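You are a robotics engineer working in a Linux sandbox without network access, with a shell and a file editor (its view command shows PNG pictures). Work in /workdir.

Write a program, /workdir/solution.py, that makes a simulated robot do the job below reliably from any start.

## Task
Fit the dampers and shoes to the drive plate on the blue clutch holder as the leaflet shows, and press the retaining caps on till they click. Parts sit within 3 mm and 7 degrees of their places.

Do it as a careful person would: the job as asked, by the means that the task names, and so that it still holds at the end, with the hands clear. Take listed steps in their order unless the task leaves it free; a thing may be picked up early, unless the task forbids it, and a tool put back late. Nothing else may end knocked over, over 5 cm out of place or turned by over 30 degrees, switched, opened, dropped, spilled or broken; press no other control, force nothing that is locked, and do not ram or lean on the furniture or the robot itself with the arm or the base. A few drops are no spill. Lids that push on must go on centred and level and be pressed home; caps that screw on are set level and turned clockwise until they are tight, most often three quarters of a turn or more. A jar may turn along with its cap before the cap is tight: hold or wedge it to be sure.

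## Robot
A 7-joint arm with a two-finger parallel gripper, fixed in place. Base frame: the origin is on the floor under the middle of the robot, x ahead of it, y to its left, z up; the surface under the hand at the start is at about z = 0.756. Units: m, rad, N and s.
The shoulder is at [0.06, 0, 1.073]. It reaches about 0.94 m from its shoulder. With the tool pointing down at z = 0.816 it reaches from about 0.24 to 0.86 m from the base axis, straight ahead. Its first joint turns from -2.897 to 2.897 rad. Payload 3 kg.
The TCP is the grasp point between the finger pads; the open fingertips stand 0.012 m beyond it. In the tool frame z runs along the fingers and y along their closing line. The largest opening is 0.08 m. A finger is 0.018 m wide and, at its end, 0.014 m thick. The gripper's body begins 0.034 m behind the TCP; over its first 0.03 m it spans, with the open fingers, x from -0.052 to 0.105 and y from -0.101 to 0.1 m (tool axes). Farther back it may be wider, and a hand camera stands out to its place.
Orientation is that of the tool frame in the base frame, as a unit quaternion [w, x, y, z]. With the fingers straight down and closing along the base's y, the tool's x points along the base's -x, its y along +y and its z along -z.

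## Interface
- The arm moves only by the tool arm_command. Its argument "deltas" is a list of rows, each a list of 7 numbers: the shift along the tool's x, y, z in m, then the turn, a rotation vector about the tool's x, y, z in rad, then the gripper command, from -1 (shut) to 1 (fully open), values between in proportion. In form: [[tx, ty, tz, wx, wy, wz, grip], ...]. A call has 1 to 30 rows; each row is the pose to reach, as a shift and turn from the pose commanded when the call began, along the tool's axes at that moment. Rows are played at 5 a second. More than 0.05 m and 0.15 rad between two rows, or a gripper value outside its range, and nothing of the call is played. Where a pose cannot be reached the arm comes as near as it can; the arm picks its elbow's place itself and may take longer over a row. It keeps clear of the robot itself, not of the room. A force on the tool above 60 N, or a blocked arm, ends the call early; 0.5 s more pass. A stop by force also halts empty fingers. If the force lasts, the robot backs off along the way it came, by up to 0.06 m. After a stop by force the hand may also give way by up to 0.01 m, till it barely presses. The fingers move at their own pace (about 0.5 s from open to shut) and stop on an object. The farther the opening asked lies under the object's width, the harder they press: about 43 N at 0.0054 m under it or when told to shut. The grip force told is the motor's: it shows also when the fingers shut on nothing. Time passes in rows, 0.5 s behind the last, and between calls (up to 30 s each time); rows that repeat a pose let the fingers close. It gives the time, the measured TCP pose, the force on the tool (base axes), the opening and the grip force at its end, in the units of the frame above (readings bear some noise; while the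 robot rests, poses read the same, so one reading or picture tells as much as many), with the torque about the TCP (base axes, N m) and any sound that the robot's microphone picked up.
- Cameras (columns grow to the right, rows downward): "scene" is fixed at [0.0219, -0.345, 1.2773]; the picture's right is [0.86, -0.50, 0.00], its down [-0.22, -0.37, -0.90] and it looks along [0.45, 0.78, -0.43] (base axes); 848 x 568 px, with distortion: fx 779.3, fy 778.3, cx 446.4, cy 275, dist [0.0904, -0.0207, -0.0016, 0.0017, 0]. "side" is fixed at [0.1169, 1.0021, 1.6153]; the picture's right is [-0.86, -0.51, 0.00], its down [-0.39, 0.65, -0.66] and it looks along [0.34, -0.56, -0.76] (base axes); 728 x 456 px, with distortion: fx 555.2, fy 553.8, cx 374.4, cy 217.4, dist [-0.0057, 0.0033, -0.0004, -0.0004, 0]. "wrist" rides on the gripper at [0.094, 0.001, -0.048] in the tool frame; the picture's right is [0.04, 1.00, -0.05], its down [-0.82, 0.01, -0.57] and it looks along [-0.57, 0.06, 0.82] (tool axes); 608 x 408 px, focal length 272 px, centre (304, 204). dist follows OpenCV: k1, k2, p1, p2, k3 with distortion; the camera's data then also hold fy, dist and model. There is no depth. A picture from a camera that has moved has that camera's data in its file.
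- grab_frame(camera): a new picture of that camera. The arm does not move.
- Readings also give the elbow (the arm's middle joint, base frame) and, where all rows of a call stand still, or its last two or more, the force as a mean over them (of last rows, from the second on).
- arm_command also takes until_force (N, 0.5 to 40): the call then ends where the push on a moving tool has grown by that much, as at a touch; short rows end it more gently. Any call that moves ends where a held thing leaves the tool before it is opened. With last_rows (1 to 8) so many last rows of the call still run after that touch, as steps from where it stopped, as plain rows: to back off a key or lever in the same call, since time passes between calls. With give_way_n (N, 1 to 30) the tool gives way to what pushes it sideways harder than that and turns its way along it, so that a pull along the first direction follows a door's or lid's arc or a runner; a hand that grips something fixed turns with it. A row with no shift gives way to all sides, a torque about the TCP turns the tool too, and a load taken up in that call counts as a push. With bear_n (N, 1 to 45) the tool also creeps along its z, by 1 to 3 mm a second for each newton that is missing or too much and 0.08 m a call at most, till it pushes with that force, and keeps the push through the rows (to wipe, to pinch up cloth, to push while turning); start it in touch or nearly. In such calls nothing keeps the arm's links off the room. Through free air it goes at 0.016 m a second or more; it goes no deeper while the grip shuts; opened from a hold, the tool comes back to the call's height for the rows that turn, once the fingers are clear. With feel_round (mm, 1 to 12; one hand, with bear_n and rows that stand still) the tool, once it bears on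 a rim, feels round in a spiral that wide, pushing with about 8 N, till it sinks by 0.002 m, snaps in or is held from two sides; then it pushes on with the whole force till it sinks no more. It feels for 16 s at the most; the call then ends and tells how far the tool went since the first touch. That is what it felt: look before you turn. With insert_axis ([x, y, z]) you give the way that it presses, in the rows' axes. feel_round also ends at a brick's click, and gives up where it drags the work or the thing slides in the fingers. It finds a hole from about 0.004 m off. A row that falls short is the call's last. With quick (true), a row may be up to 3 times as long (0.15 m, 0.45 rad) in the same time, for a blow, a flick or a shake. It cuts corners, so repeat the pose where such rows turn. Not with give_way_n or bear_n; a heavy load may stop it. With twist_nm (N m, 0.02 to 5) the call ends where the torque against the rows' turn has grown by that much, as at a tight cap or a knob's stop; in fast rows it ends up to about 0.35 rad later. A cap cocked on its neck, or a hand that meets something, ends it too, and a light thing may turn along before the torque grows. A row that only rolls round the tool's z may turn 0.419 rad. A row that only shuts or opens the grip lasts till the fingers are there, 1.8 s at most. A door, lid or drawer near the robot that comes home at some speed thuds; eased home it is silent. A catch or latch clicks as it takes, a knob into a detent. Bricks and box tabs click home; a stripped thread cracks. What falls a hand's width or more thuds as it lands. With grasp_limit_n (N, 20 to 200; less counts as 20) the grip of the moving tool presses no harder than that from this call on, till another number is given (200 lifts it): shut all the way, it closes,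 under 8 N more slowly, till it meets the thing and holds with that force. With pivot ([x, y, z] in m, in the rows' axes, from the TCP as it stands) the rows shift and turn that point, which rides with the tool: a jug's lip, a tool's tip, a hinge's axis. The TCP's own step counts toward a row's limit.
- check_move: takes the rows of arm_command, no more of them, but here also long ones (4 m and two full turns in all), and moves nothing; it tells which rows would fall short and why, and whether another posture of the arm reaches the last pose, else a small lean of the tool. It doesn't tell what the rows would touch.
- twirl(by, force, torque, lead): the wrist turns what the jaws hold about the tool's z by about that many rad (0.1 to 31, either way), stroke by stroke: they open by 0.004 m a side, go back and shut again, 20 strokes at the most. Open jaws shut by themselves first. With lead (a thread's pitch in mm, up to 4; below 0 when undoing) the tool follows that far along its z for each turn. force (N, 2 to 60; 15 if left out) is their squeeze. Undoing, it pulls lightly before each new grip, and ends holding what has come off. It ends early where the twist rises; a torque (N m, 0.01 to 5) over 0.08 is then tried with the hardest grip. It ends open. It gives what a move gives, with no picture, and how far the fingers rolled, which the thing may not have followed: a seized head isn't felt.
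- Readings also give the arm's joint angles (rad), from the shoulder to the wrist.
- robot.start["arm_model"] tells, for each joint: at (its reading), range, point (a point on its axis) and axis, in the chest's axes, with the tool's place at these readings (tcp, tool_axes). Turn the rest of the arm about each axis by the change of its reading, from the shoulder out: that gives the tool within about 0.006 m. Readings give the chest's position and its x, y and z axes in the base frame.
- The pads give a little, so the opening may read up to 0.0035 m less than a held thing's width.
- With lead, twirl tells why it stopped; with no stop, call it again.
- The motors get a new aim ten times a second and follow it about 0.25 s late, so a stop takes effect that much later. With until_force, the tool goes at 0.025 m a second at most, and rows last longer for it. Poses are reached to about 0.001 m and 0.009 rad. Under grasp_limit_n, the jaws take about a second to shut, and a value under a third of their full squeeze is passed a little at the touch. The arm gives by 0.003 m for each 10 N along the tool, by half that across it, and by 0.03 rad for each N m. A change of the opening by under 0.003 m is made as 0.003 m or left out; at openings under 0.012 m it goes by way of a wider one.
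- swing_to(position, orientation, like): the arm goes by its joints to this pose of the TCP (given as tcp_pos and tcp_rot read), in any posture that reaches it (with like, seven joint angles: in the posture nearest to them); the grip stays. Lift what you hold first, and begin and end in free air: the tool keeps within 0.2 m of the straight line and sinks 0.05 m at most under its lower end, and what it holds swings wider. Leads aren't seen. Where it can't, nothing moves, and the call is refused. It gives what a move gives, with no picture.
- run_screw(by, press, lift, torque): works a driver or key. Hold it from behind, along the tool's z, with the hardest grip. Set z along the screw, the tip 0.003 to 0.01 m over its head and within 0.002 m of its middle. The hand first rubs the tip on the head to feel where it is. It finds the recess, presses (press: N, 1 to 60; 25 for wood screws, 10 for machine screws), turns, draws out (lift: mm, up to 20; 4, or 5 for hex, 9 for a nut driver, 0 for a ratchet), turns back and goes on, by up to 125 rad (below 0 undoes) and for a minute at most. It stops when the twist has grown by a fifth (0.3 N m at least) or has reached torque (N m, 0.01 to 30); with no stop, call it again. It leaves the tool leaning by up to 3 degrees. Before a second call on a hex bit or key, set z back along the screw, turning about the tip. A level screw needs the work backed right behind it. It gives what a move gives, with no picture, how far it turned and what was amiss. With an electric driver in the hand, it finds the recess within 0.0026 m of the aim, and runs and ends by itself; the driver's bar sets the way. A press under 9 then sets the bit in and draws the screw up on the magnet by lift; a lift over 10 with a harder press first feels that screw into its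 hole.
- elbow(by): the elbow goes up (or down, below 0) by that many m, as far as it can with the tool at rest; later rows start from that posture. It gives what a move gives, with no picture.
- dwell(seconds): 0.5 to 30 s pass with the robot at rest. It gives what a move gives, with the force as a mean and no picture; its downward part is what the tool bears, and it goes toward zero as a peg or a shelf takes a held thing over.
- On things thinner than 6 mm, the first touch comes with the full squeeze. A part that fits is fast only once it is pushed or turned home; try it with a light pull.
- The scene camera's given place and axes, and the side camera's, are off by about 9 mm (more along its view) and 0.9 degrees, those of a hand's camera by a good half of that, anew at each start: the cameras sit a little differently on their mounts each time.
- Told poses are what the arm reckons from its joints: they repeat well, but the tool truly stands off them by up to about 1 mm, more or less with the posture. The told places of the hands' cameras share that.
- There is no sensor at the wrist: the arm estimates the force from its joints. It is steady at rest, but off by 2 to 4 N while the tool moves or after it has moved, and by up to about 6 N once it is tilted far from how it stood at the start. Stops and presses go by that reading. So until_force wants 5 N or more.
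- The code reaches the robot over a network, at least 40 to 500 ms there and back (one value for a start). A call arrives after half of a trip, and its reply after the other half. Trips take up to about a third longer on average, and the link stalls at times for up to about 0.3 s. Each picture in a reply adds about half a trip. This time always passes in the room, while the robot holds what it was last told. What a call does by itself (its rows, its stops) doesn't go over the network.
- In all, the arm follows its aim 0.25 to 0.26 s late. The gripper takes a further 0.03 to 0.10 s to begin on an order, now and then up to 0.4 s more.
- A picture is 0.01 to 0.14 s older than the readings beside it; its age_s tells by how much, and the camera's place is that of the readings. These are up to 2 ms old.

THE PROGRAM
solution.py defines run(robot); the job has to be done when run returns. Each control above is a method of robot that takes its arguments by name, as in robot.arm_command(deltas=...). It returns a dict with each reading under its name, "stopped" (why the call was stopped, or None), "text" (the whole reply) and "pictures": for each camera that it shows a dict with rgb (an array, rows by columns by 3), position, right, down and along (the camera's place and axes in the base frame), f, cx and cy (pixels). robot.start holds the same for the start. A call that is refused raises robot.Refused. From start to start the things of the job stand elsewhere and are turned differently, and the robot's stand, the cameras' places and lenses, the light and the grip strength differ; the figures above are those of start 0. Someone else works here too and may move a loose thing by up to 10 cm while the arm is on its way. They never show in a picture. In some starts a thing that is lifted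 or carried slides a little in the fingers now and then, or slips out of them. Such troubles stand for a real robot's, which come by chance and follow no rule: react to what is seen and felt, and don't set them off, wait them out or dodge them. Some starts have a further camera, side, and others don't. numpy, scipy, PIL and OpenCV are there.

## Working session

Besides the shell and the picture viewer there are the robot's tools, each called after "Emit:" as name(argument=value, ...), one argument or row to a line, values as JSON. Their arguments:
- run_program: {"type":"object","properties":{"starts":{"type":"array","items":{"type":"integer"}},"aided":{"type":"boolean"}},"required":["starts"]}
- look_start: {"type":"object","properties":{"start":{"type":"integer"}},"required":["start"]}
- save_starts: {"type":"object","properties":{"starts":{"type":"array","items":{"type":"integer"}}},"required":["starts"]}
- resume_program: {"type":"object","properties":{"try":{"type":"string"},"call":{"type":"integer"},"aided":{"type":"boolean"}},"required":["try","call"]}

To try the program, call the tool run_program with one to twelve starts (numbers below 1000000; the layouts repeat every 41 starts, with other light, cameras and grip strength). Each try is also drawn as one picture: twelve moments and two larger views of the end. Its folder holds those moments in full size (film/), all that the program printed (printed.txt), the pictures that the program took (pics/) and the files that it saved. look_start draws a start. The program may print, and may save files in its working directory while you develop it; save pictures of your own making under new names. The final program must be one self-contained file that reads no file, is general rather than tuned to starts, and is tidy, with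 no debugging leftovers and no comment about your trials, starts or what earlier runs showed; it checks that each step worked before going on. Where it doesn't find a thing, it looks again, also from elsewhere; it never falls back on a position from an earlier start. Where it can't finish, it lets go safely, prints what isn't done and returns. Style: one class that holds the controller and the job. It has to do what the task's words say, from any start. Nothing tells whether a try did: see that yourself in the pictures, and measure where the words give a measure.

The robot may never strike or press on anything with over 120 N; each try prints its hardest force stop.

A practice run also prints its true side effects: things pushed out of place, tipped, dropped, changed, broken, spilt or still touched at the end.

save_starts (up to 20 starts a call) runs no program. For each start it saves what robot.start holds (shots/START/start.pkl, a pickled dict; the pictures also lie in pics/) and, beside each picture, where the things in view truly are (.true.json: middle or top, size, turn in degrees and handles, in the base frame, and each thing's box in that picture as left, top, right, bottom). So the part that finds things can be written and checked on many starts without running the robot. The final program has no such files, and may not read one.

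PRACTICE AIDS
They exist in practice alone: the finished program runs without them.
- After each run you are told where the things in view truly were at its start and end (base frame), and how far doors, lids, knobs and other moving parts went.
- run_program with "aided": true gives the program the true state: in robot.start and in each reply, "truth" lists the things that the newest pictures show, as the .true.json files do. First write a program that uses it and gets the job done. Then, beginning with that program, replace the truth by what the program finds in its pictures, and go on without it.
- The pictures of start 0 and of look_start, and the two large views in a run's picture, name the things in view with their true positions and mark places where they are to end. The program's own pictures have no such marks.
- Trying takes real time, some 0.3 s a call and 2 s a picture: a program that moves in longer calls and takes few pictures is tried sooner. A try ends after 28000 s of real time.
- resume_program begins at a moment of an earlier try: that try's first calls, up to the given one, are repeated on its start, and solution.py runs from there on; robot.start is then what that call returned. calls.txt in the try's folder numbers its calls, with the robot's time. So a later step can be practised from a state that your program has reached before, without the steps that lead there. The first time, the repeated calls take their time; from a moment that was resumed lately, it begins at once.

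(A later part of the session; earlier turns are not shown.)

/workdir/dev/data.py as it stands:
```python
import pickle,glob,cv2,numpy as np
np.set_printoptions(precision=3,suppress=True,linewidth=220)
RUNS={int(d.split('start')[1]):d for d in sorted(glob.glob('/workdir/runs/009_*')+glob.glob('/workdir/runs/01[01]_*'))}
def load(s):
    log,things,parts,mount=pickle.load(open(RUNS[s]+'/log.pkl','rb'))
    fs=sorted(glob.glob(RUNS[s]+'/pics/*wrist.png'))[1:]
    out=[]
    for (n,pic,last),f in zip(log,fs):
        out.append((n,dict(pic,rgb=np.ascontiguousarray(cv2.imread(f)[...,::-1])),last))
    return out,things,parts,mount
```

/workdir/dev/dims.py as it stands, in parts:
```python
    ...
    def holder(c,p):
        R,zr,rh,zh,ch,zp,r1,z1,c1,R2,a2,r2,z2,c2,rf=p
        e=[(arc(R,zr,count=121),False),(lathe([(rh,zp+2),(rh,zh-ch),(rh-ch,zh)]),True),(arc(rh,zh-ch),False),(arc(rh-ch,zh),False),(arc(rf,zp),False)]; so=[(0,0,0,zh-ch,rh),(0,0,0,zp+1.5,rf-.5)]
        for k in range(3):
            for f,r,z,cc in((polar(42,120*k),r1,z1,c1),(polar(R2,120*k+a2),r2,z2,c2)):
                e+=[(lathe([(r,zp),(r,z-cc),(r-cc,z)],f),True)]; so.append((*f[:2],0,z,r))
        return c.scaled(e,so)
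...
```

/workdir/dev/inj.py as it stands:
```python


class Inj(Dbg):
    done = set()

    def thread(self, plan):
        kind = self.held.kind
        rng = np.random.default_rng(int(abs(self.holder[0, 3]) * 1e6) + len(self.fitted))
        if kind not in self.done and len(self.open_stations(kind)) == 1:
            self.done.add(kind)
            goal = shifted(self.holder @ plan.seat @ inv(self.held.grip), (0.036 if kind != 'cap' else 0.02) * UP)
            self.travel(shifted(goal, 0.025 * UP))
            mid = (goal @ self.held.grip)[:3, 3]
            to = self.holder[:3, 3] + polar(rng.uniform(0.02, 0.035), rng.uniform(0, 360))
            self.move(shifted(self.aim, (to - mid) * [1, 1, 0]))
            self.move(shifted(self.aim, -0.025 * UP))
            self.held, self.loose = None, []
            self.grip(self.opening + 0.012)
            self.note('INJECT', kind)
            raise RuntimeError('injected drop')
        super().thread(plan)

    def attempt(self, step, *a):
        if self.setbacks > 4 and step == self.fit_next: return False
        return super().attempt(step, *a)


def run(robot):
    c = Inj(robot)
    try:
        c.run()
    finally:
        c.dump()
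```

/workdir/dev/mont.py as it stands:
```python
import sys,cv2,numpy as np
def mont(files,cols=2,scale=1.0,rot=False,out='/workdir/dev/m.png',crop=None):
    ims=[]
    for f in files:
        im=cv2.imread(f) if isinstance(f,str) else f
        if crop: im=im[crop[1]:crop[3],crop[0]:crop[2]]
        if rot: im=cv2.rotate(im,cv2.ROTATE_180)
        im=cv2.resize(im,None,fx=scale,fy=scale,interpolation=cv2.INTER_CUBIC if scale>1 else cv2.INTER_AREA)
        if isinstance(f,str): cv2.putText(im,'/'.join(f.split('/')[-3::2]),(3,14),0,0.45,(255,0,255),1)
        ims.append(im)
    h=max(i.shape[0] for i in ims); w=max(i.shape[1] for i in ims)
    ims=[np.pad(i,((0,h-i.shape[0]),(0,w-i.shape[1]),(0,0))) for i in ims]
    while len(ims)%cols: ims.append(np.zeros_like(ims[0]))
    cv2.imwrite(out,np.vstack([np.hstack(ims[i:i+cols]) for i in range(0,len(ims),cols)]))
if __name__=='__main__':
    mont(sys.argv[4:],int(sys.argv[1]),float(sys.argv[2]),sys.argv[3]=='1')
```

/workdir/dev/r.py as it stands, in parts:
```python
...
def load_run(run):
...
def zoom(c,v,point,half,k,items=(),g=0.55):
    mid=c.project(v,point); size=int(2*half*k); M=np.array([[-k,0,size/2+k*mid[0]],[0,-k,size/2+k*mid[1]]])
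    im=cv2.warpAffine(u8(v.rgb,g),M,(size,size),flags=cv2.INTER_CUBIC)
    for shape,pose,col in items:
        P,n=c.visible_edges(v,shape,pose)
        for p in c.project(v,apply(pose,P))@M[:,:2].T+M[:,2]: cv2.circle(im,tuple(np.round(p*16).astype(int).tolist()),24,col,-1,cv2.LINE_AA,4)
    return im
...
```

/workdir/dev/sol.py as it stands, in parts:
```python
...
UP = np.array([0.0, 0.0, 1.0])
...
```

Emit:
run_program(
  starts=[0,7,10,12,14,16,17,18],
  aided=true,
)

```text
start 0: the program ran to its end; ended at 938 s after 557 calls; force stops 0; side effects: none; picture: runs/024_start0/film.png
truly, at the start (base frame, m): clutch holder middle [0.424, 0.302, 0.788], turned -172.0 degrees; rubber damper middle [0.434, 0.124, 0.773], turned 129.0 degrees; clutch shoe middle [0.34, 0.517, 0.774], turned -133.0 degrees; rubber damper middle [0.403, 0.172, 0.773], turned -38.0 degrees; clutch shoe middle [0.428, 0.512, 0.774], turned -25.0 degrees; rubber damper middle [0.477, 0.105, 0.773], turned 145.0 degrees; clutch shoe middle [0.548, 0.45, 0.764], turned -46.0 degrees; retaining cap middle [0.511, 0.096, 0.772], turned 33.0 degrees; retaining cap middle [0.557, 0.128, 0.772], turned -115.0 degrees; retaining cap middle [0.592, 0.127, 0.762], turned -138.0 degrees; damper board middle [0.483, 0.151, 0.762], turned -77.0 degrees; broken clip middle [0.603, 0.35, 0.758], turned -93.0 degrees
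truly, at the end (base frame, m): clutch holder middle [0.425, 0.301, 0.788], turned -173.0 degrees; rubber damper middle [0.412, 0.339, 0.8], turned 176.0 degrees; clutch shoe middle [0.432, 0.334, 0.801], turned 36.0 degrees; rubber damper middle [0.464, 0.294, 0.8], turned -114.0 degrees; clutch shoe middle [0.451, 0.28, 0.801], turned -83.0 degrees; rubber damper middle [0.399, 0.272, 0.8], turned 156.0 degrees; clutch shoe middle [0.394, 0.291, 0.801], turned 156.0 degrees; retaining cap middle [0.459, 0.327, 0.814], turned 63.0 degrees; retaining cap middle [0.386, 0.318, 0.814], turned -3.0 degrees; retaining cap middle [0.431, 0.259, 0.814], turned -115.0 degrees; damper board middle [0.483, 0.151, 0.762], turned -77.0 degrees; shoe board middle [0.416, 0.51, 0.762], turned -84.0 degrees; broken clip middle [0.603, 0.35, 0.758], turned -93.0 degrees
Setback: injected drop.
Setback: injected drop.
Setback: injected drop.
All dampers, shoes and caps are fitted.

start 7: the program ran to its end; ended at 695 s after 347 calls; force stops 0; side effects: none; picture: runs/024_start7/film.png
truly, at the start (base frame, m): clutch holder middle [0.49, 0.369, 0.802], turned -165.0 degrees; rubber damper middle [0.613, 0.26, 0.786], turned 84.0 degrees; clutch shoe middle [0.398, 0.579, 0.788], turned 7.0 degrees; rubber damper middle [0.615, 0.196, 0.786], turned -97.0 degrees; clutch shoe middle [0.528, 0.594, 0.788], turned 136.0 degrees; rubber damper middle [0.561, 0.251, 0.786], turned -28.0 degrees; clutch shoe middle [0.458, 0.489, 0.788], turned -31.0 degrees; retaining cap middle [0.501, 0.191, 0.785], turned -78.0 degrees; retaining cap middle [0.501, 0.146, 0.785], turned -51.0 degrees; retaining cap middle [0.644, 0.234, 0.785], turned 140.0 degrees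; damper board middle [0.567, 0.215, 0.775], turned -80.0 degrees; broken clip middle [0.693, 0.434, 0.771], turned -78.0 degrees
truly, at the end (base frame, m): clutch holder middle [0.49, 0.369, 0.802], turned -165.0 degrees; rubber damper middle [0.467, 0.388, 0.814], turned -7.0 degrees; clutch shoe middle [0.398, 0.579, 0.788], turned 7.0 degrees; rubber damper middle [0.469, 0.334, 0.815], turned -82.0 degrees; clutch shoe middle [0.528, 0.594, 0.788], turned 136.0 degrees; rubber damper middle [0.472, 0.405, 0.815], turned 34.0 degrees; clutch shoe middle [0.458, 0.489, 0.788], turned -31.0 degrees; retaining cap middle [0.501, 0.191, 0.785], turned -78.0 degrees; retaining cap middle [0.501, 0.146, 0.785], turned -51.0 degrees; retaining cap middle [0.644, 0.234, 0.785], turned 140.0 degrees; damper board middle [0.567, 0.215, 0.775], turned -80.0 degrees
Setback: injected drop.
Setback: no loose damper is to be seen.
Setback: no loose damper is to be seen.
Setback: no loose damper is to be seen.
Setback: no loose damper is to be seen.
Not done: 1 damper(s), 3 shoe(s), 3 cap(s) not fitted.

start 10: the program ran to its end; ended at 649 s after 344 calls; force stops 0; side effects: none; picture: runs/024_start10/film.png
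truly, at the start (base frame, m): clutch holder middle [0.32, 0.566, 0.798], turned 154.0 degrees; rubber damper middle [0.436, 0.416, 0.783], turned 68.0 degrees; clutch shoe middle [0.16, 0.695, 0.784], turned -146.0 degrees; rubber damper middle [0.469, 0.499, 0.783], turned 124.0 degrees; clutch shoe middle [0.224, 0.723, 0.784], turned -176.0 degrees; rubber damper middle [0.342, 0.435, 0.773], turned 51.0 degrees; clutch shoe middle [0.284, 0.79, 0.784], turned 176.0 degrees; retaining cap middle [0.526, 0.445, 0.782], turned 45.0 degrees; retaining cap middle [0.47, 0.361, 0.782], turned 83.0 degrees; retaining cap middle [0.439, 0.531, 0.772], turned -98.0 degrees; damper board middle [0.463, 0.427, 0.771], turned -41.0 degrees; broken clip middle [0.461, 0.659, 0.768], turned -99.0 degrees
truly, at the end (base frame, m): clutch holder middle [0.32, 0.566, 0.798], turned 154.0 degrees; rubber damper middle [0.348, 0.539, 0.81], turned 111.0 degrees; clutch shoe middle [0.16, 0.695, 0.784], turned -146.0 degrees; rubber damper middle [0.329, 0.605, 0.81], turned 131.0 degrees; clutch shoe middle [0.224, 0.723, 0.784], turned -176.0 degrees; rubber damper middle [0.309, 0.598, 0.81], turned 34.0 degrees; clutch shoe middle [0.284, 0.79, 0.784], turned 176.0 degrees; retaining cap middle [0.526, 0.445, 0.782], turned 45.0 degrees; retaining cap middle [0.47, 0.361, 0.782], turned 83.0 degrees; retaining cap middle [0.439, 0.531, 0.772], turned -98.0 degrees; damper board middle [0.463, 0.427, 0.771], turned -41.0 degrees
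Setback: injected drop.
Setback: no loose damper is to be seen.
Setback: no loose damper is to be seen.
Setback: no loose damper is to be seen.
Setback: no loose damper is to be seen.
Not done: 1 damper(s), 3 shoe(s), 3 cap(s) not fitted.

start 12: the program ran to its end; ended at 530 s after 297 calls; force stops 0; side effects: none; picture: runs/024_start12/film.png
truly, at the start (base frame, m): clutch holder middle [0.273, 0.622, 0.783], turned 143.0 degrees; rubber damper middle [0.408, 0.515, 0.769], turned -60.0 degrees; clutch shoe middle [0.137, 0.652, 0.77], turned -105.0 degrees; rubber damper middle [0.303, 0.49, 0.759], turned -40.0 degrees; clutch shoe middle [0.054, 0.704, 0.77], turned -144.0 degrees; rubber damper middle [0.356, 0.495, 0.769], turned -114.0 degrees; clutch shoe middle [0.081, 0.841, 0.77], turned 12.0 degrees; retaining cap middle [0.433, 0.502, 0.768], turned -55.0 degrees; retaining cap middle [0.418, 0.556, 0.768], turned -145.0 degrees; retaining cap middle [0.423, 0.627, 0.768], turned -64.0 degrees; shoe board middle [0.12, 0.774, 0.758], turned -23.0 degrees
truly, at the end (base frame, m): clutch holder middle [0.273, 0.622, 0.783], turned 143.0 degrees; rubber damper middle [0.295, 0.59, 0.795], turned 5.0 degrees; clutch shoe middle [0.137, 0.652, 0.77], turned -105.0 degrees; rubber damper middle [0.29, 0.656, 0.795], turned -65.0 degrees; clutch shoe middle [0.054, 0.704, 0.77], turned -144.0 degrees; rubber damper middle [0.265, 0.645, 0.795], turned 36.0 degrees; clutch shoe middle [0.081, 0.841, 0.77], turned 12.0 degrees; retaining cap middle [0.433, 0.502, 0.768], turned -55.0 degrees; retaining cap middle [0.418, 0.556, 0.768], turned -145.0 degrees; retaining cap middle [0.423, 0.627, 0.768], turned -64.0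 degrees; damper board middle [0.4, 0.555, 0.757], turned -35.0 degrees
Setback: injected drop.
Setback: no loose damper is to be seen.
Setback: no loose damper is to be seen.
Setback: no loose damper is to be seen.
Setback: no loose damper is to be seen.
Not done: 1 damper(s), 3 shoe(s), 3 cap(s) not fitted.

start 14: the program ran to its end; ended at 492 s after 294 calls; force stops 0; side effects: none; picture: runs/024_start14/film.png
truly, at the start (base frame, m): clutch holder middle [0.35, 0.621, 0.803], turned 112.0 degrees; rubber damper middle [0.492, 0.525, 0.785], turned -79.0 degrees; clutch shoe middle [0.189, 0.787, 0.786], turned -64.0 degrees; rubber damper middle [0.431, 0.474, 0.785], turned -3.0 degrees; clutch shoe middle [0.254, 0.72, 0.786], turned -78.0 degrees; rubber damper middle [0.572, 0.486, 0.785], turned -176.0 degrees; clutch shoe middle [0.335, 0.796, 0.786], turned -11.0 degrees; retaining cap middle [0.506, 0.492, 0.784], turned 27.0 degrees; retaining cap middle [0.456, 0.417, 0.784], turned -133.0 degrees; retaining cap middle [0.481, 0.453, 0.784], turned 148.0 degrees
truly, at the end (base frame, m): clutch holder middle [0.35, 0.621, 0.803], turned 112.0 degrees; rubber damper middle [0.353, 0.578, 0.816], turned -78.0 degrees; clutch shoe middle [0.189, 0.787, 0.786], turned -64.0 degrees; rubber damper middle [0.368, 0.653, 0.816], turned 146.0 degrees; clutch shoe middle [0.254, 0.72, 0.786], turned -78.0 degrees; rubber damper middle [0.311, 0.64, 0.816], turned -104.0 degrees; clutch shoe middle [0.335, 0.796, 0.786], turned -11.0 degrees; retaining cap middle [0.506, 0.492, 0.784], turned 27.0 degrees; retaining cap middle [0.455, 0.417, 0.784], turned -133.0 degrees; retaining cap middle [0.481, 0.453, 0.784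], turned 148.0 degrees; damper board middle [0.496, 0.492, 0.773], turned -44.0 degrees
Setback: injected drop.
Setback: no loose damper is to be seen.
Setback: no loose damper is to be seen.
Setback: no loose damper is to be seen.
Setback: no loose damper is to be seen.
Not done: 1 damper(s), 3 shoe(s), 3 cap(s) not fitted.

start 16: the program ran to its end; ended at 659 s after 365 calls; force stops 0; side effects: none; picture: runs/024_start16/film.png
truly, at the start (base frame, m): clutch holder middle [0.333, 0.486, 0.788], turned -11.0 degrees; rubber damper middle [0.435, 0.28, 0.775], turned 80.0 degrees; clutch shoe middle [0.11, 0.575, 0.775], turned 59.0 degrees; rubber damper middle [0.303, 0.349, 0.765], turned 162.0 degrees; clutch shoe middle [0.176, 0.656, 0.775], turned -80.0 degrees; rubber damper middle [0.446, 0.334, 0.775], turned -128.0 degrees; clutch shoe middle [0.242, 0.666, 0.775], turned 140.0 degrees; retaining cap middle [0.466, 0.385, 0.774], turned 163.0 degrees; retaining cap middle [0.406, 0.437, 0.764], turned -118.0 degrees; retaining cap middle [0.491, 0.328, 0.774], turned -140.0 degrees; damper board middle [0.43, 0.329, 0.764], turned -33.0 degrees; broken clip middle [0.476, 0.534, 0.76], turned -72.0 degrees; shoe board middle [0.17, 0.652, 0.763], turned -44.0 degrees; hand file middle [0.623, 0.587, 0.763], turned -14.0 degrees; snap ring middle [0.584, 0.686, 0.803], turned -1.0 degrees; ring gear middle [0.584, 0.686, 0.793], turned -1.0 degrees
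truly, at the end (base frame, m): clutch holder middle [0.334, 0.485, 0.788], turned -10.0 degrees; rubber damper middle [0.366, 0.504, 0.8], turned 39.0 degrees; clutch shoe middle [0.327, 0.463, 0.811], turned -173.0 degrees; rubber damper middle [0.335, 0.448, 0.8], turned 165.0 degrees; clutch shoe middle [0.366, 0.486, 0.801], turned -41.0 degrees; rubber damper middle [0.301, 0.502, 0.8], turned -59.0 degrees; clutch shoe middle [0.317, 0.512, 0.801], turned 79.0 degrees; retaining cap middle [0.466, 0.385, 0.774], turned 163.0 degrees; retaining cap middle [0.406, 0.437, 0.764], turned -118.0 degrees; retaining cap middle [0.491, 0.328, 0.774], turned -140.0 degrees; damper board middle [0.43, 0.329, 0.764], turned -33.0 degrees; broken clip middle [0.476, 0.534, 0.76], turned -72.0 degrees; shoe board middle [0.17, 0.652, 0.763], turned -44.0 degrees
Setback: injected drop.
Setback: injected drop.
Setback: there is no room or reach for the hand.
Setback: there is no room or reach for the hand.
Setback: there is no room or reach for the hand.
Setback: there is no room or reach for the hand.
Not done: 1 shoe(s), 3 cap(s) not fitted.

start 17: the program ran to its end; ended at 1138 s after 670 calls; force stops 0; side effects: none; picture: runs/024_start17/film.png
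truly, at the start (base frame, m): clutch holder middle [0.314, 0.409, 0.792], turned -55.0 degrees; rubber damper middle [0.418, 0.4, 0.776], turned -135.0 degrees; clutch shoe middle [0.148, 0.466, 0.776], turned -55.0 degrees; rubber damper middle [0.438, 0.377, 0.776], turned 11.0 degrees; clutch shoe middle [0.089, 0.564, 0.776], turned -23.0 degrees; rubber damper middle [0.425, 0.259, 0.776], turned 58.0 degrees; clutch shoe middle [0.064, 0.507, 0.776], turned -139.0 degrees; retaining cap middle [0.481, 0.339, 0.775], turned -118.0 degrees; retaining cap middle [0.35, 0.273, 0.775], turned -137.0 degrees; retaining cap middle [0.39, 0.237, 0.775], turned 41.0 degrees; shoe board middle [0.155, 0.553, 0.763], turned -37.0 degrees
truly, at the end (base frame, m): clutch holder middle [0.314, 0.409, 0.792], turned -56.0 degrees; rubber damper middle [0.302, 0.448, 0.804], turned -100.0 degrees; clutch shoe middle [0.281, 0.4, 0.805], turned 154.0 degrees; rubber damper middle [0.354, 0.399, 0.804], turned 51.0 degrees; clutch shoe middle [0.339, 0.384, 0.805], turned -87.0 degrees; rubber damper middle [0.285, 0.38, 0.804], turned 60.0 degrees; clutch shoe middle [0.322, 0.443, 0.805], turned 33.0 degrees; retaining cap middle [0.274, 0.429, 0.819], turned -95.0 degrees; retaining cap middle [0.309, 0.385, 0.806], turned 119.0 degrees; retaining cap middle [0.316, 0.365, 0.819], turned 57.0 degrees; damper board middle [0.426, 0.308, 0.764], turned -29.0 degrees; broken clip middle [0.421, 0.528, 0.76], turned -41.0 degrees; shoe board middle [0.155, 0.553, 0.763], turned -37.0 degrees
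Setback: injected drop.
Setback: something is in the way to the damper.
Setback: injected drop.
Setback: injected drop.
Setback: no loose cap is to be seen.
Setback: no loose cap is to be seen.
Setback: the arm fell short (out of reach).
Setback: the arm fell short (out of reach).
Not done: 1 cap(s) not fitted.

start 18: the program ran to its end; ended at 540 s after 306 calls; force stops 0; side effects: none; picture: runs/024_start18/film.png
truly, at the start (base frame, m): clutch holder middle [0.351, 0.509, 0.79], turned -38.0 degrees; rubber damper middle [0.476, 0.32, 0.775], turned 48.0 degrees; clutch shoe middle [0.138, 0.544, 0.776], turned 91.0 degrees; rubber damper middle [0.453, 0.36, 0.775], turned 15.0 degrees; clutch shoe middle [0.214, 0.607, 0.776], turned 83.0 degrees; rubber damper middle [0.445, 0.256, 0.775], turned 129.0 degrees; clutch shoe middle [0.25, 0.714, 0.776], turned -92.0 degrees; retaining cap middle [0.409, 0.383, 0.765], turned -18.0 degrees; retaining cap middle [0.433, 0.288, 0.774], turned -144.0 degrees; retaining cap middle [0.533, 0.345, 0.774], turned -94.0 degrees; damper board middle [0.486, 0.304, 0.764], turned -11.0 degrees; broken clip middle [0.485, 0.51, 0.761], turned -8.0 degrees
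truly, at the end (base frame, m): clutch holder middle [0.351, 0.509, 0.79], turned -38.0 degrees; rubber damper middle [0.364, 0.54, 0.802], turned -22.0 degrees; clutch shoe middle [0.138, 0.544, 0.776], turned 91.0 degrees; rubber damper middle [0.33, 0.541, 0.802], turned 56.0 degrees; clutch shoe middle [0.214, 0.607, 0.776], turned 83.0 degrees; rubber damper middle [0.334, 0.475, 0.802], turned 111.0 degrees; clutch shoe middle [0.25, 0.714, 0.776], turned -92.0 degrees; retaining cap middle [0.409, 0.383, 0.765], turned -18.0 degrees; retaining cap middle [0.433, 0.288, 0.774], turned -144.0 degrees; retaining cap middle [0.533, 0.345, 0.774], turned -94.0 degrees; damper board middle [0.486, 0.304, 0.764], turned -11.0 degrees; shoe board middle [0.224, 0.613, 0.764], turned -42.0 degrees; broken clip middle [0.485, 0.51, 0.761], turned -8.0 degrees
Setback: injected drop.
Setback: no loose damper is to be seen.
Setback: no loose damper is to be seen.
Setback: no loose damper is to be seen.
Setback: no loose damper is to be seen.
Not done: 1 damper(s), 3 shoe(s), 3 cap(s) not fitted.
```

```bash
cd /workdir; for s in 7 10 12 14 18; do echo == $s; awk '/INJECT/{f=1} f' runs/024_start$s/notes.txt | grep "fallen\|examine\|holder" | head -12 | cut -c1-130; done; cat dev/h.py
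```

```text
== 7
377 holder 0.75 1.02
377 fallen damper 0.55862236 0.68 [0.469 0.335 0.814] 0.00
377 fallen damper 0.36604834 0.68 [0.469 0.335 0.814] 0.00
377 fallen damper 0.36489677 0.15 [0.472 0.383 0.836] 0.00
377 fallen damper 0.30087233 0.56 [0.471 0.405 0.814] 0.00
377 fallen damper 0.23514462 0.24 [0.503 0.325 0.822] 0.00
377 fallen damper 0.23419094 0.17 [0.455 0.451 0.821] 0.00
377 fallen damper 0.23413515 0.09 [0.408 0.281 0.824] 0.00
377 fallen damper 0.2259674 0.14 [0.447 0.377 0.814] 0.00
457 examine damper 0.09 [0.612 0.294 0.78 ] 0.00 T[ 32.3 -60.3   4.6] 0 #78
470 examine damper 0.10 [0.617 0.291 0.77 ] 0.00 T[ 27.5 -57.1  15.5] 0 #80
495 holder 0.75 1.02
== 10
364 holder 0.74 0.99
364 fallen damper 0.32640553 0.65 [0.348 0.539 0.811] 0.00
364 fallen damper 0.2339189 0.15 [0.325 0.605 0.81 ] 0.00
364 fallen damper 0.21469212 0.19 [0.301 0.528 0.817] 0.00
364 fallen damper 0.21429539 0.07 [0.249 0.579 0.821] 0.00
364 fallen damper 0.20720339 -0.01 [0.398 0.471 0.816] 0.00
364 fallen damper 0.20434237 0.30 [0.282 0.555 0.81 ] 0.00
451 holder 0.74 0.99
451 fallen damper 0.32389832 0.65 [0.349 0.539 0.811] 0.00
451 fallen damper 0.27629614 0.17 [0.31  0.597 0.816] 0.00
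451 fallen damper 0.2307682 0.19 [0.301 0.528 0.817] 0.00
451 fallen damper 0.21138811 0.06 [0.334 0.547 0.832] 0.00
== 12
275 holder 0.73 0.95
275 fallen damper 0.43550158 0.66 [0.295 0.59  0.794] 0.00
275 fallen damper 0.32715964 0.22 [0.257 0.66  0.8  ] 0.00
275 fallen damper 0.3084278 0.13 [0.246 0.594 0.795] 0.00
275 fallen damper 0.26229572 0.09 [0.176 0.655 0.8  ] 0.00
275 fallen damper 0.23606682 0.66 [0.295 0.59  0.794] 0.00
275 fallen damper 0.23107481 0.60 [0.29  0.656 0.794] 0.00
275 fallen damper 0.22933197 0.60 [0.29  0.656 0.794] 0.00
275 fallen damper 0.22887945 0.10 [0.304 0.618 0.804] 0.00
275 fallen damper 0.21926546 0.07 [0.197 0.54  0.801] 0.00
275 fallen damper 0.21924639 0.19 [0.265 0.645 0.795] 0.00
354 holder 0.73 0.95
== 14
252 holder 0.77 1.08
252 fallen damper 0.58410835 0.74 [0.354 0.578 0.816] 0.00
252 fallen damper 0.4520464 0.74 [0.354 0.578 0.816] 0.00
252 fallen damper 0.39501715 0.23 [0.37  0.652 0.816] 0.00
252 fallen damper 0.38732958 0.12 [0.444 0.701 0.84 ] 0.00
252 fallen damper 0.2628982 0.66 [0.312 0.64  0.816] 0.00
252 fallen damper 0.2558341 0.19 [0.389 0.59  0.826] 0.00
252 fallen damper 0.24371004 0.09 [0.389 0.654 0.808] 0.00
252 fallen damper 0.22032166 0.15 [0.371 0.65  0.823] 0.00
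252 fallen damper 0.21150732 0.23 [0.371 0.651 0.818] 0.00
326 holder 0.77 1.08
326 fallen damper 0.58714724 0.75 [0.354 0.578 0.816] 0.00
== 18
260 holder 0.77 0.95
260 fallen damper 0.8803077 0.09 [0.438 0.6   0.815] 0.00
260 fallen damper 0.5232768 0.07 [0.418 0.594 0.822] 0.00
260 fallen damper 0.5169573 0.69 [0.335 0.475 0.801] 0.00
260 fallen damper 0.42743134 0.75 [0.331 0.54  0.801] 0.00
260 fallen damper 0.40533733 0.07 [0.435 0.582 0.804] 0.00
260 fallen damper 0.3881879 0.23 [0.364 0.539 0.801] 0.00
260 fallen damper 0.30701685 0.05 [0.407 0.589 0.811] 0.00
260 fallen damper 0.30674267 0.69 [0.335 0.475 0.801] 0.00
260 fallen damper 0.27649403 0.06 [0.432 0.559 0.809] 0.00
260 fallen damper 0.27225494 0.23 [0.369 0.47  0.809] 0.00
328 examine damper 0.51 [0.321 0.601 0.753] 62.81 T[  9.  -60.3  48.6] 0 #64
import sys,glob,time,types; sys.path.insert(0,'/workdir/dev')
from data import *
from mont import mont
code=''.join(open(f).read() for f in sorted(glob.glob('/workdir/src/*.py')))
open('/workdir/dev/sol.py','w').write(code)
import sol; from sol import *
def make(s,cal=True):
    L,things,parts,mount=load(s)
    c=object.__new__(ClutchFitter); c.mount=mount; c.fix=np.eye(4); c.calibrated=False; c.opening=0.08; c.bench=0.756; c.scale=1.0
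    V={}
    for n,p,l in L: V.setdefault(n,[]).append(c.make_view(p))
    if cal:
        f=f'/workdir/dev/cache/{s}.pkl'
        try: c.fix,c.bench,c.cloud=pickle.load(open(f,'rb'))
        except FileNotFoundError:
            c.cloud=c.calibrate(V['find']+V['survey']+V['cal']); pickle.dump((c.fix,c.bench,c.cloud),open(f,'wb'))
        c.calibrated=True; V={}
        for n,p,l in L: V.setdefault(n,[]).append(c.make_view(p))
    return c,V,things,parts
def u8(rgb,g=1.0): return np.ascontiguousarray((255*(np.nan_to_num(rgb).clip(0,255)/255)**g).astype(np.uint8)[...,::-1])
def draw(c,v,shape,pose,k=4,pad=12,size=None):
    P,n=c.visible_edges(v,shape,pose); al=c.project(v,apply(pose,np.vstack([e for e,_ in shape.edges])))
    lo=(al.min(0)-pad); hi=(al.max(0)+pad); mid=(lo+hi)/2
    if size: k=size/max(hi-lo)
    else: size=int(max(hi-lo)*k)
    M=np.array([[k,0,size/2-k*mid[0]],[0,k,size/2-k*mid[1]]])
    im=cv2.warpAffine(u8(v.rgb,0.7),M,(size,size),flags=cv2.INTER_CUBIC)
    if len(P):
      for p in c.project(v,apply(pose,P))@M[:,:2].T+M[:,2]: cv2.circle(im,tuple(np.round(p*16).astype(int).tolist()),10,(0,0,255),-1,cv2.LINE_AA,4)
    return np.ascontiguousarray(im[::-1,::-1])
def label(im,t): cv2.putText(im,t,(3,13),0,0.45,(255,0,255),1); return im
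NAME={'rubber damper':'damper','retaining cap':'cap','clutch shoe':'shoe'}
```

```bash
cd /workdir/dev && cat > q9.py <<'EOF'
from r import *
rows=[]
for s in (7,10,12,14,18):
    at=load_run(f'024_start{s}'); n=len(at.S); row=[]
    # last circle of six views
    idx=[i for i in range(n) if at.S[i]['holder'] is not None and len(at.S[i]['fitted'])==2 and at.S[i]['held'] is None and at.S[i]['pose'][2,3]<at.S[i]['bench']+.25 ]
    first=next(i for i in idx if at.S[i-1]['pose'][2,3]>at.S[i]['bench']+.28)
    print(s,n,first,idx)
    for i in range(first,first+6):
        c,v=at(i); row.append(zoom(c,v,c.holder[:3,3]+.045*UP,110,1.3))
    rows.append(np.hstack(row))
cv2.imwrite('o.png',np.vstack(rows))
EOF
python q9.py
```

```text
7 119 47 [36, 47, 48, 49, 61, 62, 63, 64, 65, 66, 77, 78, 79, 80, 81, 82, 83, 84, 85, 86, 97, 98, 99, 100, 101, 102, 113, 114, 115, 116, 117, 118]
10 119 47 [36, 47, 48, 49, 61, 62, 63, 64, 65, 66, 77, 78, 79, 80, 81, 82, 93, 94, 95, 96, 97, 98, 99, 100, 101, 102, 113, 114, 115, 116, 117, 118]
12 101 47 [32, 33, 34, 35, 47, 48, 49, 50, 51, 52, 63, 64, 65, 66, 67, 68, 79, 80, 81, 82, 83, 84, 95, 96, 97, 98, 99, 100]
14 101 47 [32, 33, 34, 35, 47, 48, 49, 50, 51, 52, 63, 64, 65, 66, 67, 68, 79, 80, 81, 82, 83, 84, 95, 96, 97, 98, 99, 100]
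18 105 47 [32, 33, 34, 35, 47, 48, 49, 50, 51, 52, 63, 64, 65, 66, 67, 68, 69, 70, 71, 72, 83, 84, 85, 86, 87, 88, 99, 100, 101, 102, 103, 104]
```

View /workdir/dev/o.png

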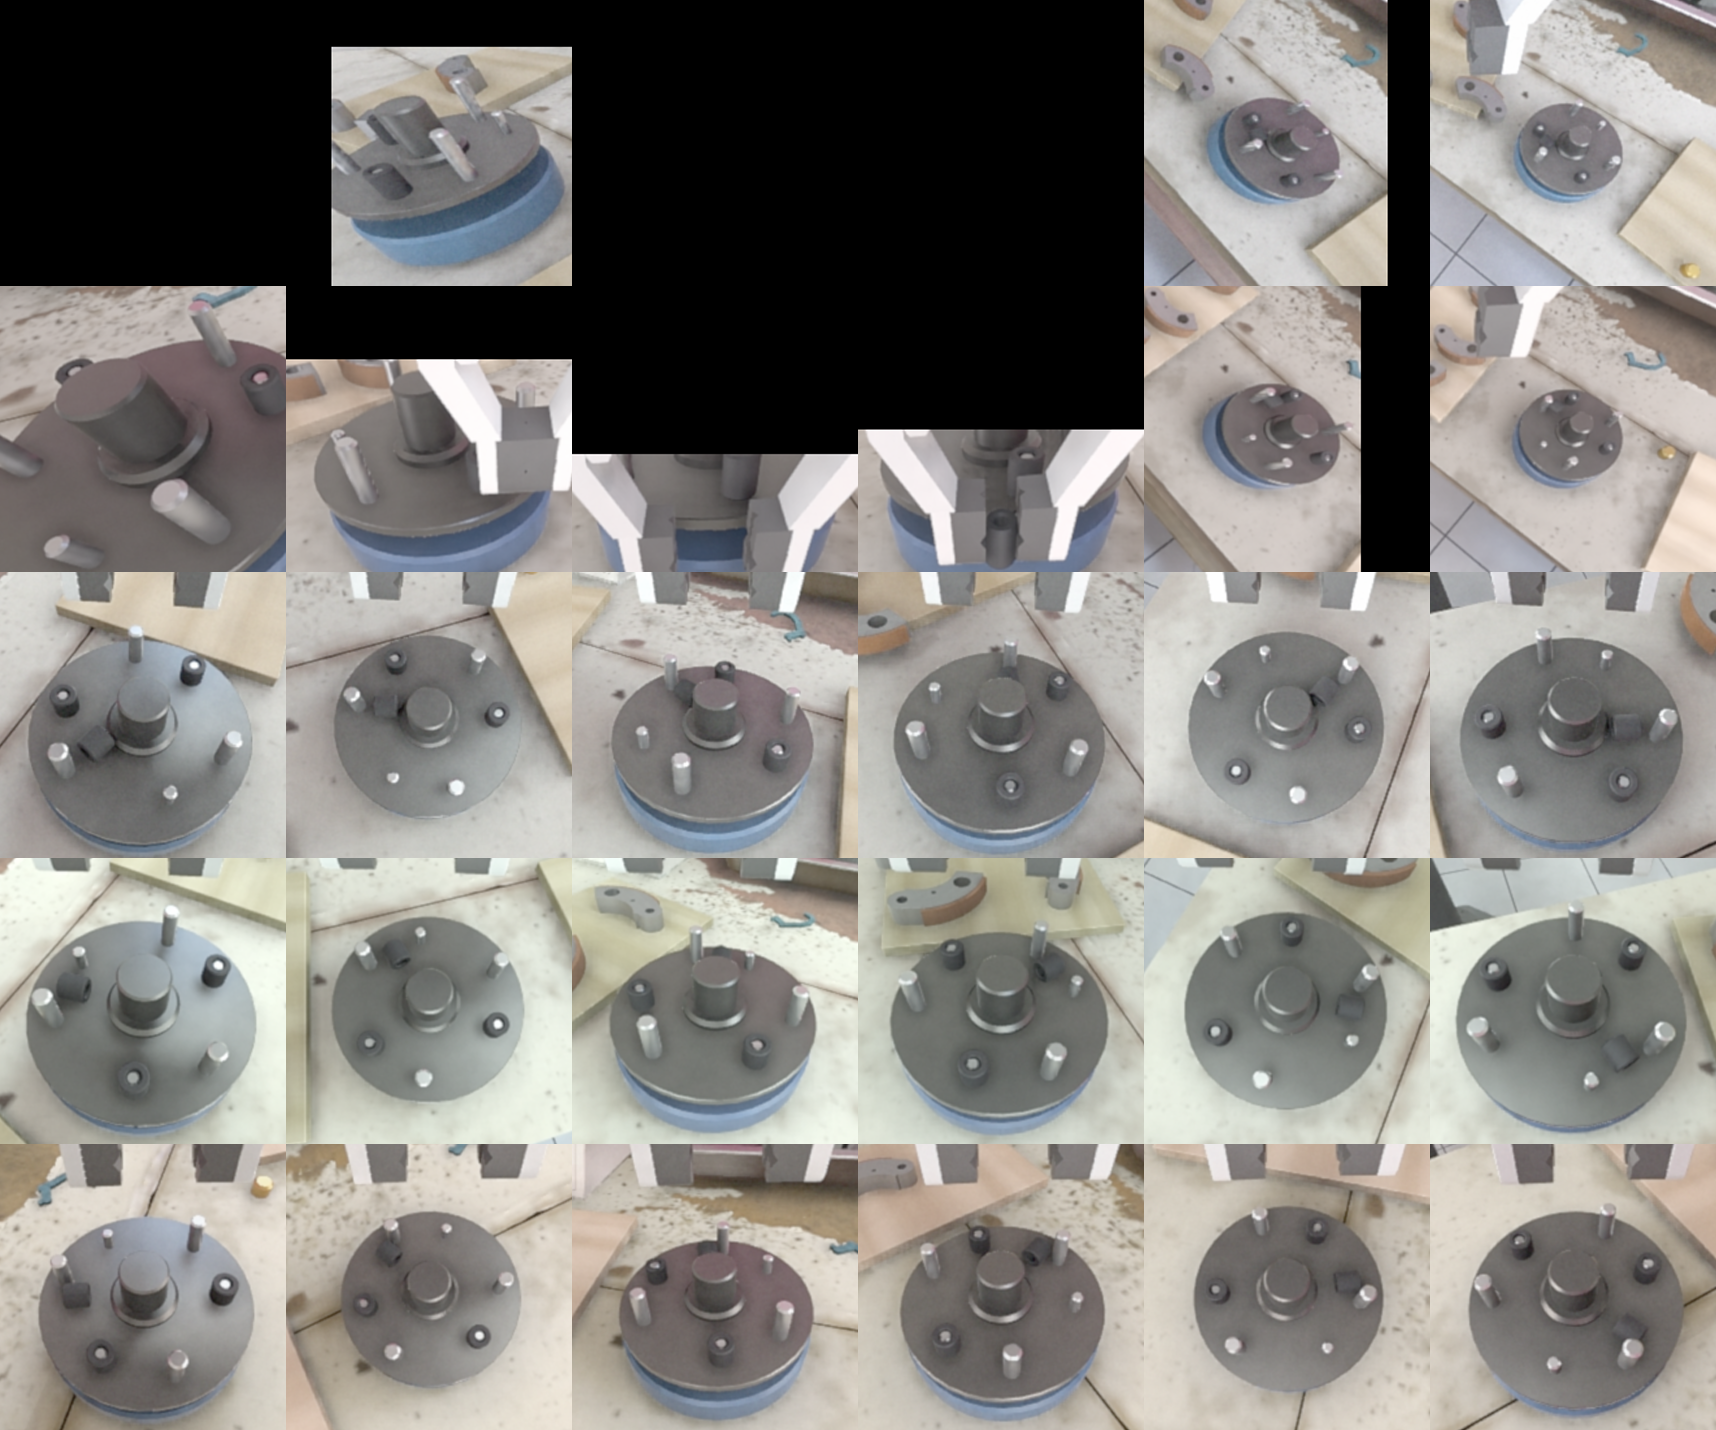

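```bash
cd /workdir; for s in 16 17 0; do echo == $s; awk '/INJECT/{f=1} f' runs/024_start$s/notes.txt | grep "INJECT\|fallen.* 0\.[4-9][0-9] \[\|examine\|SETBACK\|grasp\|touch\|chk" | cut -c1-130 | head -42; done; cd dev; cat > q9.py <<'EOF'
from r import *
rows=[]
for s,k in ((16,5),(17,8)):
    at=load_run(f'024_start{s}'); n=len(at.S); row=[]
    idx=[i for i in range(n) if len(at.S[i]['fitted'])==k and at.S[i]['held'] is None and at.S[i]['pose'][2,3]<at.S[i]['bench']+.25 ]
    first=next(i for i in idx if at.S[i-1]['pose'][2,3]>at.S[i]['bench']+.28 and all(i+j in idx for j in range(6)))
    print(s,n,first,idx)
    for i in range(first,first+6):
        c,v=at(i); row.append(zoom(c,v,c.holder[:3,3]+.045*UP,110,1.3))
    rows.append(np.hstack(row))
cv2.imwrite('o.png',np.vstack(rows))
EOF
python q9.py
```

```text
== 16
219 INJECT damper
219 SETBACK injected drop
291 fallen damper 0.44352865 0.66 [0.335 0.45  0.8  ] 0.00
291 fallen damper 0.31369972 0.66 [0.316 0.463 0.8  ] 0.00
291 fallen damper 0.26665783 0.57 [0.301 0.505 0.8  ] 0.00
316 examine damper 0.61 [0.315 0.463 0.8  ] 1.68 T[ 0.5  0.2 -0.4] 0 #54
330 examine damper 0.66 [0.316 0.463 0.8  ] 1.02 T[ 0.5  0.2 -0.2] 0 #56
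330 grasp 0.13 3.83 [-48.5   0.    0. ] True
386 examine shoe 0.83 [0.238 0.667 0.775] 0.60 T[ 0.3 -0.9 -0.2] 0 #63
386 grasp 1.23 1.23 [34.8 -0.1  0.6] True
430 examine shoe 0.82 [0.178 0.654 0.775] 0.40 T[ 0.6 -0.  -0.2] 0 #70
430 grasp 0.17 0.17 [-26.9   0.3  -0.3] True
479 examine shoe 0.78 [0.108 0.578 0.775] 0.31 T[ 0.7  0.2 -0.2] 0 #77
479 grasp 0.17 0.17 [105.7  -0.3  -0.2] True
508 INJECT shoe
508 SETBACK injected drop
580 fallen shoe 0.62 0.84 [0.368 0.486 0.801] 0.50
580 fallen shoe 0.51 0.74 [0.315 0.515 0.801] 0.72
580 fallen shoe 0.45 0.81 [0.325 0.461 0.813] 35.60
619 examine shoe 0.81 [0.368 0.486 0.801] 0.63 T[ 1.5 -0.1 -0.1] 0 #97
619 SETBACK there is no room or reach for the hand
630 examine shoe 0.81 [0.368 0.486 0.801] 0.68 T[ 1.3 -0.1  0.2] 0 #99
630 SETBACK there is no room or reach for the hand
641 examine shoe 0.81 [0.368 0.486 0.801] 0.66 T[ 1.3 -0.1 -0.1] 0 #101
641 SETBACK there is no room or reach for the hand
652 examine shoe 0.81 [0.368 0.486 0.801] 0.49 T[ 1.4 -0.1 -0.1] 0 #103
652 SETBACK there is no room or reach for the hand
== 17
261 INJECT damper
261 SETBACK injected drop
327 fallen damper 0.2860756 0.62 [0.348 0.41  0.803] 0.00
355 examine damper 0.50 [0.348 0.41  0.804] 2.70 T[-0.1  0.5  0.5] 0 #68
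368 examine damper 0.60 [0.348 0.41  0.804] 1.98 T[-0.   0.4  0.4] 0 #70
368 grasp 3.36 6.79 [ 80.3 -29.    0. ] False
384 touch [ 0.8 -1.  17.8] [-0.9  1.3  0. ]
384 SETBACK something is in the way to the damper
397 examine damper 0.48 [0.348 0.41  0.803] 0.00 T[-0.3  0.   0.5] 0 #73
410 examine damper 0.58 [0.348 0.41  0.804] 1.48 T[0.1 0.2 0.2] 0 #75
410 grasp 5.14 8.04 [15.2  0.  10.3] False
450 examine damper 0.88 [0.525 0.257 0.764] 0.00 T[-0.3  0.4  1.1] 0 #78
450 grasp 0.01 0.01 [-2.4  0.   0. ] True
497 examine shoe 0.80 [0.093 0.566 0.775] 0.38 T[-0.8 -0.3  1.5] 0 #85
497 grasp -0.07 -0.07 [22.6 -0.1 -0.4] True
541 examine shoe 0.78 [0.064 0.504 0.775] 0.31 T[-0.6 -0.3  1.4] 0 #93
541 grasp -0.07 -0.07 [-96.4  -0.2   0.3] True
595 examine shoe 0.76 [0.152 0.466 0.775] 0.69 T[-0.9 -0.2  1.2] 0 #100
595 grasp 0.63 0.63 [178.7  -0.4   0.5] True
622 INJECT shoe
622 SETBACK injected drop
684 fallen shoe 0.65 0.81 [0.331 0.383 0.828] 16.09
684 fallen shoe 0.63 0.78 [0.323 0.446 0.804] 0.78
723 examine shoe 0.72 [0.331 0.382 0.828] 15.99 T[-1.2  0.4  0.7] 16 #120
723 grasp 0.63 0.67 [ 52.5 -10.   12.6] True
771 examine cap 0.78 [0.482 0.339 0.774] 0.00 T[-0.9  0.1  0.8] 0 #127
771 grasp 0.00 0.00 [1.4 0.  0. ] True
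814 examine cap 0.73 [0.39  0.237 0.774] 0.00 T[-0.3  0.2  0.7] 0 #134
814 grasp 0.01 0.01 [-3.  0.  0.] True
854 examine cap 0.74 [0.35  0.273 0.774] 0.00 T[ 0.  -0.   0.7] 0 #141
854 grasp 0.00 0.00 [-1.6  0.   0. ] True
872 INJECT cap
872 SETBACK injected drop
930 fallen cap 0.6423767 0.76 [0.317 0.365 0.819] 0.00
930 fallen cap 0.63533497 0.77 [0.275 0.429 0.818] 0.00
971 examine cap 0.22 [0.31  0.385 0.804] 0.00 T[-1.4 -0.5  1.9] 144 #161
983 examine cap 0.20 [0.31  0.386 0.808] 0.00 T[-1.1 -0.6 -1.9] 144 #163
983 SETBACK no loose cap is to be seen
1048 fallen cap 0.64421284 0.76 [0.317 0.365 0.819] 0.00
1048 fallen cap 0.63789177 0.74 [0.275 0.428 0.818] 0.00
1088 examine cap 0.40 [0.316 0.393 0.815] 122.08 T[-7.3 -7.9 -8.8] 144 #181
1102 examine cap 0.20 [0.311 0.385 0.807] 0.00 T[-1.9 -0.2 -0.7] 144 #183
== 0
202 INJECT damper
202 SETBACK injected drop
267 fallen damper 0.44167757 0.65 [0.399 0.271 0.8  ] 0.00
267 fallen damper 0.42977 0.65 [0.399 0.271 0.8  ] 0.00
267 fallen damper 0.34085393 0.59 [0.451 0.297 0.8  ] 0.00
267 fallen damper 0.27694035 0.61 [0.41  0.338 0.8  ] 0.00
293 examine damper 0.43 [0.451 0.297 0.8  ] 0.35 T[-0.1  0.4  0. ] 0 #54
307 examine damper 0.58 [0.451 0.297 0.8  ] 0.16 T[-0.1  0.3  0.2] 0 #56
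307 grasp 3.32 8.16 [-62.8  30.    0. ] False
347 examine damper 0.90 [0.554 0.051 0.762] 0.00 T[-0.2  0.2  0.8] 0 #59
347 grasp 0.01 0.01 [2.3 0.  0. ] True
390 examine shoe 0.81 [0.431 0.513 0.773] 0.22 T[0.2 0.1 0.7] 0 #66
390 grasp 0.03 0.03 [52.7  0.  -0.2] True
431 examine shoe 0.78 [0.551 0.45  0.763] 0.27 T[ 0.4 -0.2  1.4] 0 #73
431 grasp 1.79 4.46 [43.9  0.2  7. ] True
482 examine shoe 0.80 [0.34  0.513 0.774] 0.58 T[-0.2  0.3  0.4] 0 #80
482 grasp 0.03 0.03 [-61.7  -0.1  -0.6] True
510 INJECT shoe
510 SETBACK injected drop
576 fallen shoe 0.65 0.83 [0.39  0.284 0.816] 0.35
576 fallen shoe 0.59 0.77 [0.453 0.279 0.801] 1.39
618 examine shoe 0.79 [0.39  0.284 0.815] 1.30 T[-0.3 -0.   1. ] 0 #100
618 grasp 0.90 0.90 [148.4   1.   -0.9] True
668 examine cap 0.78 [0.592 0.127 0.761] 0.00 T[-0.   0.1  0.9] 0 #107
668 grasp 0.00 0.00 [0.5 0.  0. ] True
715 examine cap 0.79 [0.511 0.095 0.772] 0.00 T[-0.4  0.6  0.2] 0 #114
715 grasp 0.01 0.01 [-3.3  0.   0. ] True
762 examine cap 0.79 [0.557 0.128 0.772] 0.00 T[-0.1 -0.2  0.3] 0 #121
762 grasp 0.01 0.01 [-2.3  0.   0. ] True
781 INJECT cap
781 SETBACK injected drop
842 fallen cap 0.72648364 0.77 [0.397 0.297 0.813] 0.00
842 fallen cap 0.69915867 0.80 [0.431 0.259 0.814] 0.00
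842 fallen cap 0.6759205 0.76 [0.46  0.327 0.813] 0.00
881 examine cap 0.76 [0.398 0.297 0.813] 0.00 T[0.5 0.7 0.9] 0 #141
881 grasp 0.17 0.30 [-63.6   0.    0. ] True
16 104 90 [75, 76, 77, 78, 90, 91, 92, 93, 94, 95, 96, 97, 98, 99, 100, 101, 102, 103]
17 193 154 [139, 140, 141, 142, 154, 155, 156, 157, 158, 159, 160, 161, 162, 163, 174, 175, 176, 177, 178, 179, 180, 181, 182, 183]
```

View /workdir/dev/o.png

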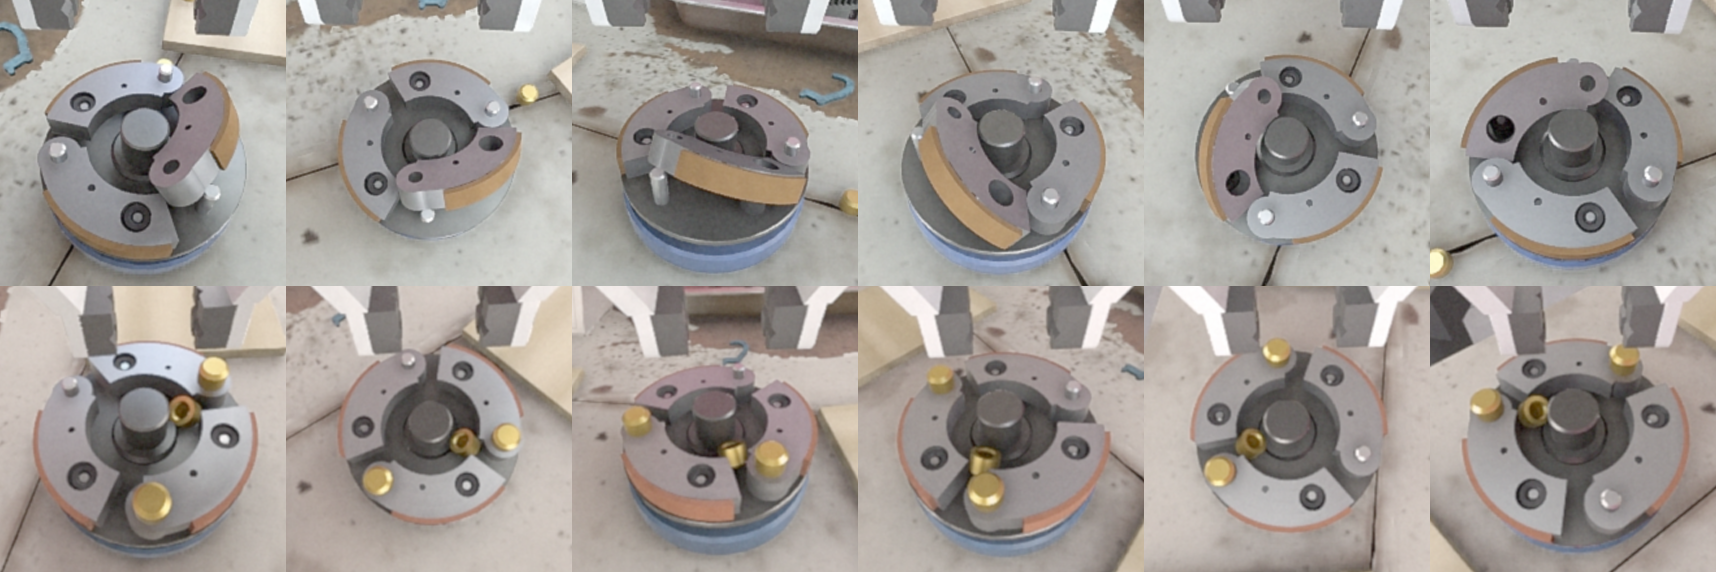

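```bash
cd /workdir; grep -H "SLIP" runs/02*/notes.txt | cut -c1-100; grep -c "left the tool" runs/0{19,21,22,23,24}*/calls.txt | grep -v ":0"; grep -h -B4 "left the tool" runs/023_start13/calls.txt | cut -c1-200; grep -B3 -A12 SLIP runs/023_start13/notes.txt | cut -c1-120
```

```text
runs/022_start11/notes.txt:351 SLIP shoe from holder 39 height 78
runs/022_start15/notes.txt:206 SLIP damper from holder 86 height 115
runs/022_start27/notes.txt:241 SLIP shoe from holder 203 height 116
runs/023_start13/notes.txt:191 SLIP damper from holder 50 height 115
178 hover 0.83 [ 0.2  0.1 -0. ] #35
184 grip 10.50 13.47 [-0.   0.  -0.4]
187 held 0.70 [-0.   0.5  7.5] [-0. -0. -0.] 10.50 T[ 0.2 -0.9  0.3] 0 #36
191 SLIP damper from holder 50 height 115
191 SETBACK the part slipped out of the fingers
220 map 
220 list shoe 0.68 0.74 [0.175 0.773 0.783] 0.36
220 list shoe 0.66 0.82 [0.274 0.821 0.783] 1.40
220 list shoe 0.65 0.77 [0.238 0.697 0.783] 1.50
220 list shoe 0.32 0.30 [0.707 0.597 0.771] 4.57
220 list shoe 0.32 0.47 [0.477 0.833 0.757] 7.80
220 list cap 0.46038064 0.65 [0.401 0.522 0.77 ] 0.00
220 list cap 0.36095142 0.59 [0.483 0.455 0.78 ] 0.00
220 list cap 0.34403634 0.62 [0.523 0.53  0.779] 0.00
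220 list cap 0.21728891 0.55 [0.469 0.321 0.776] 106.93
220 list damper 1.2494111 0.64 [0.419 0.572 0.772] 0.00
```

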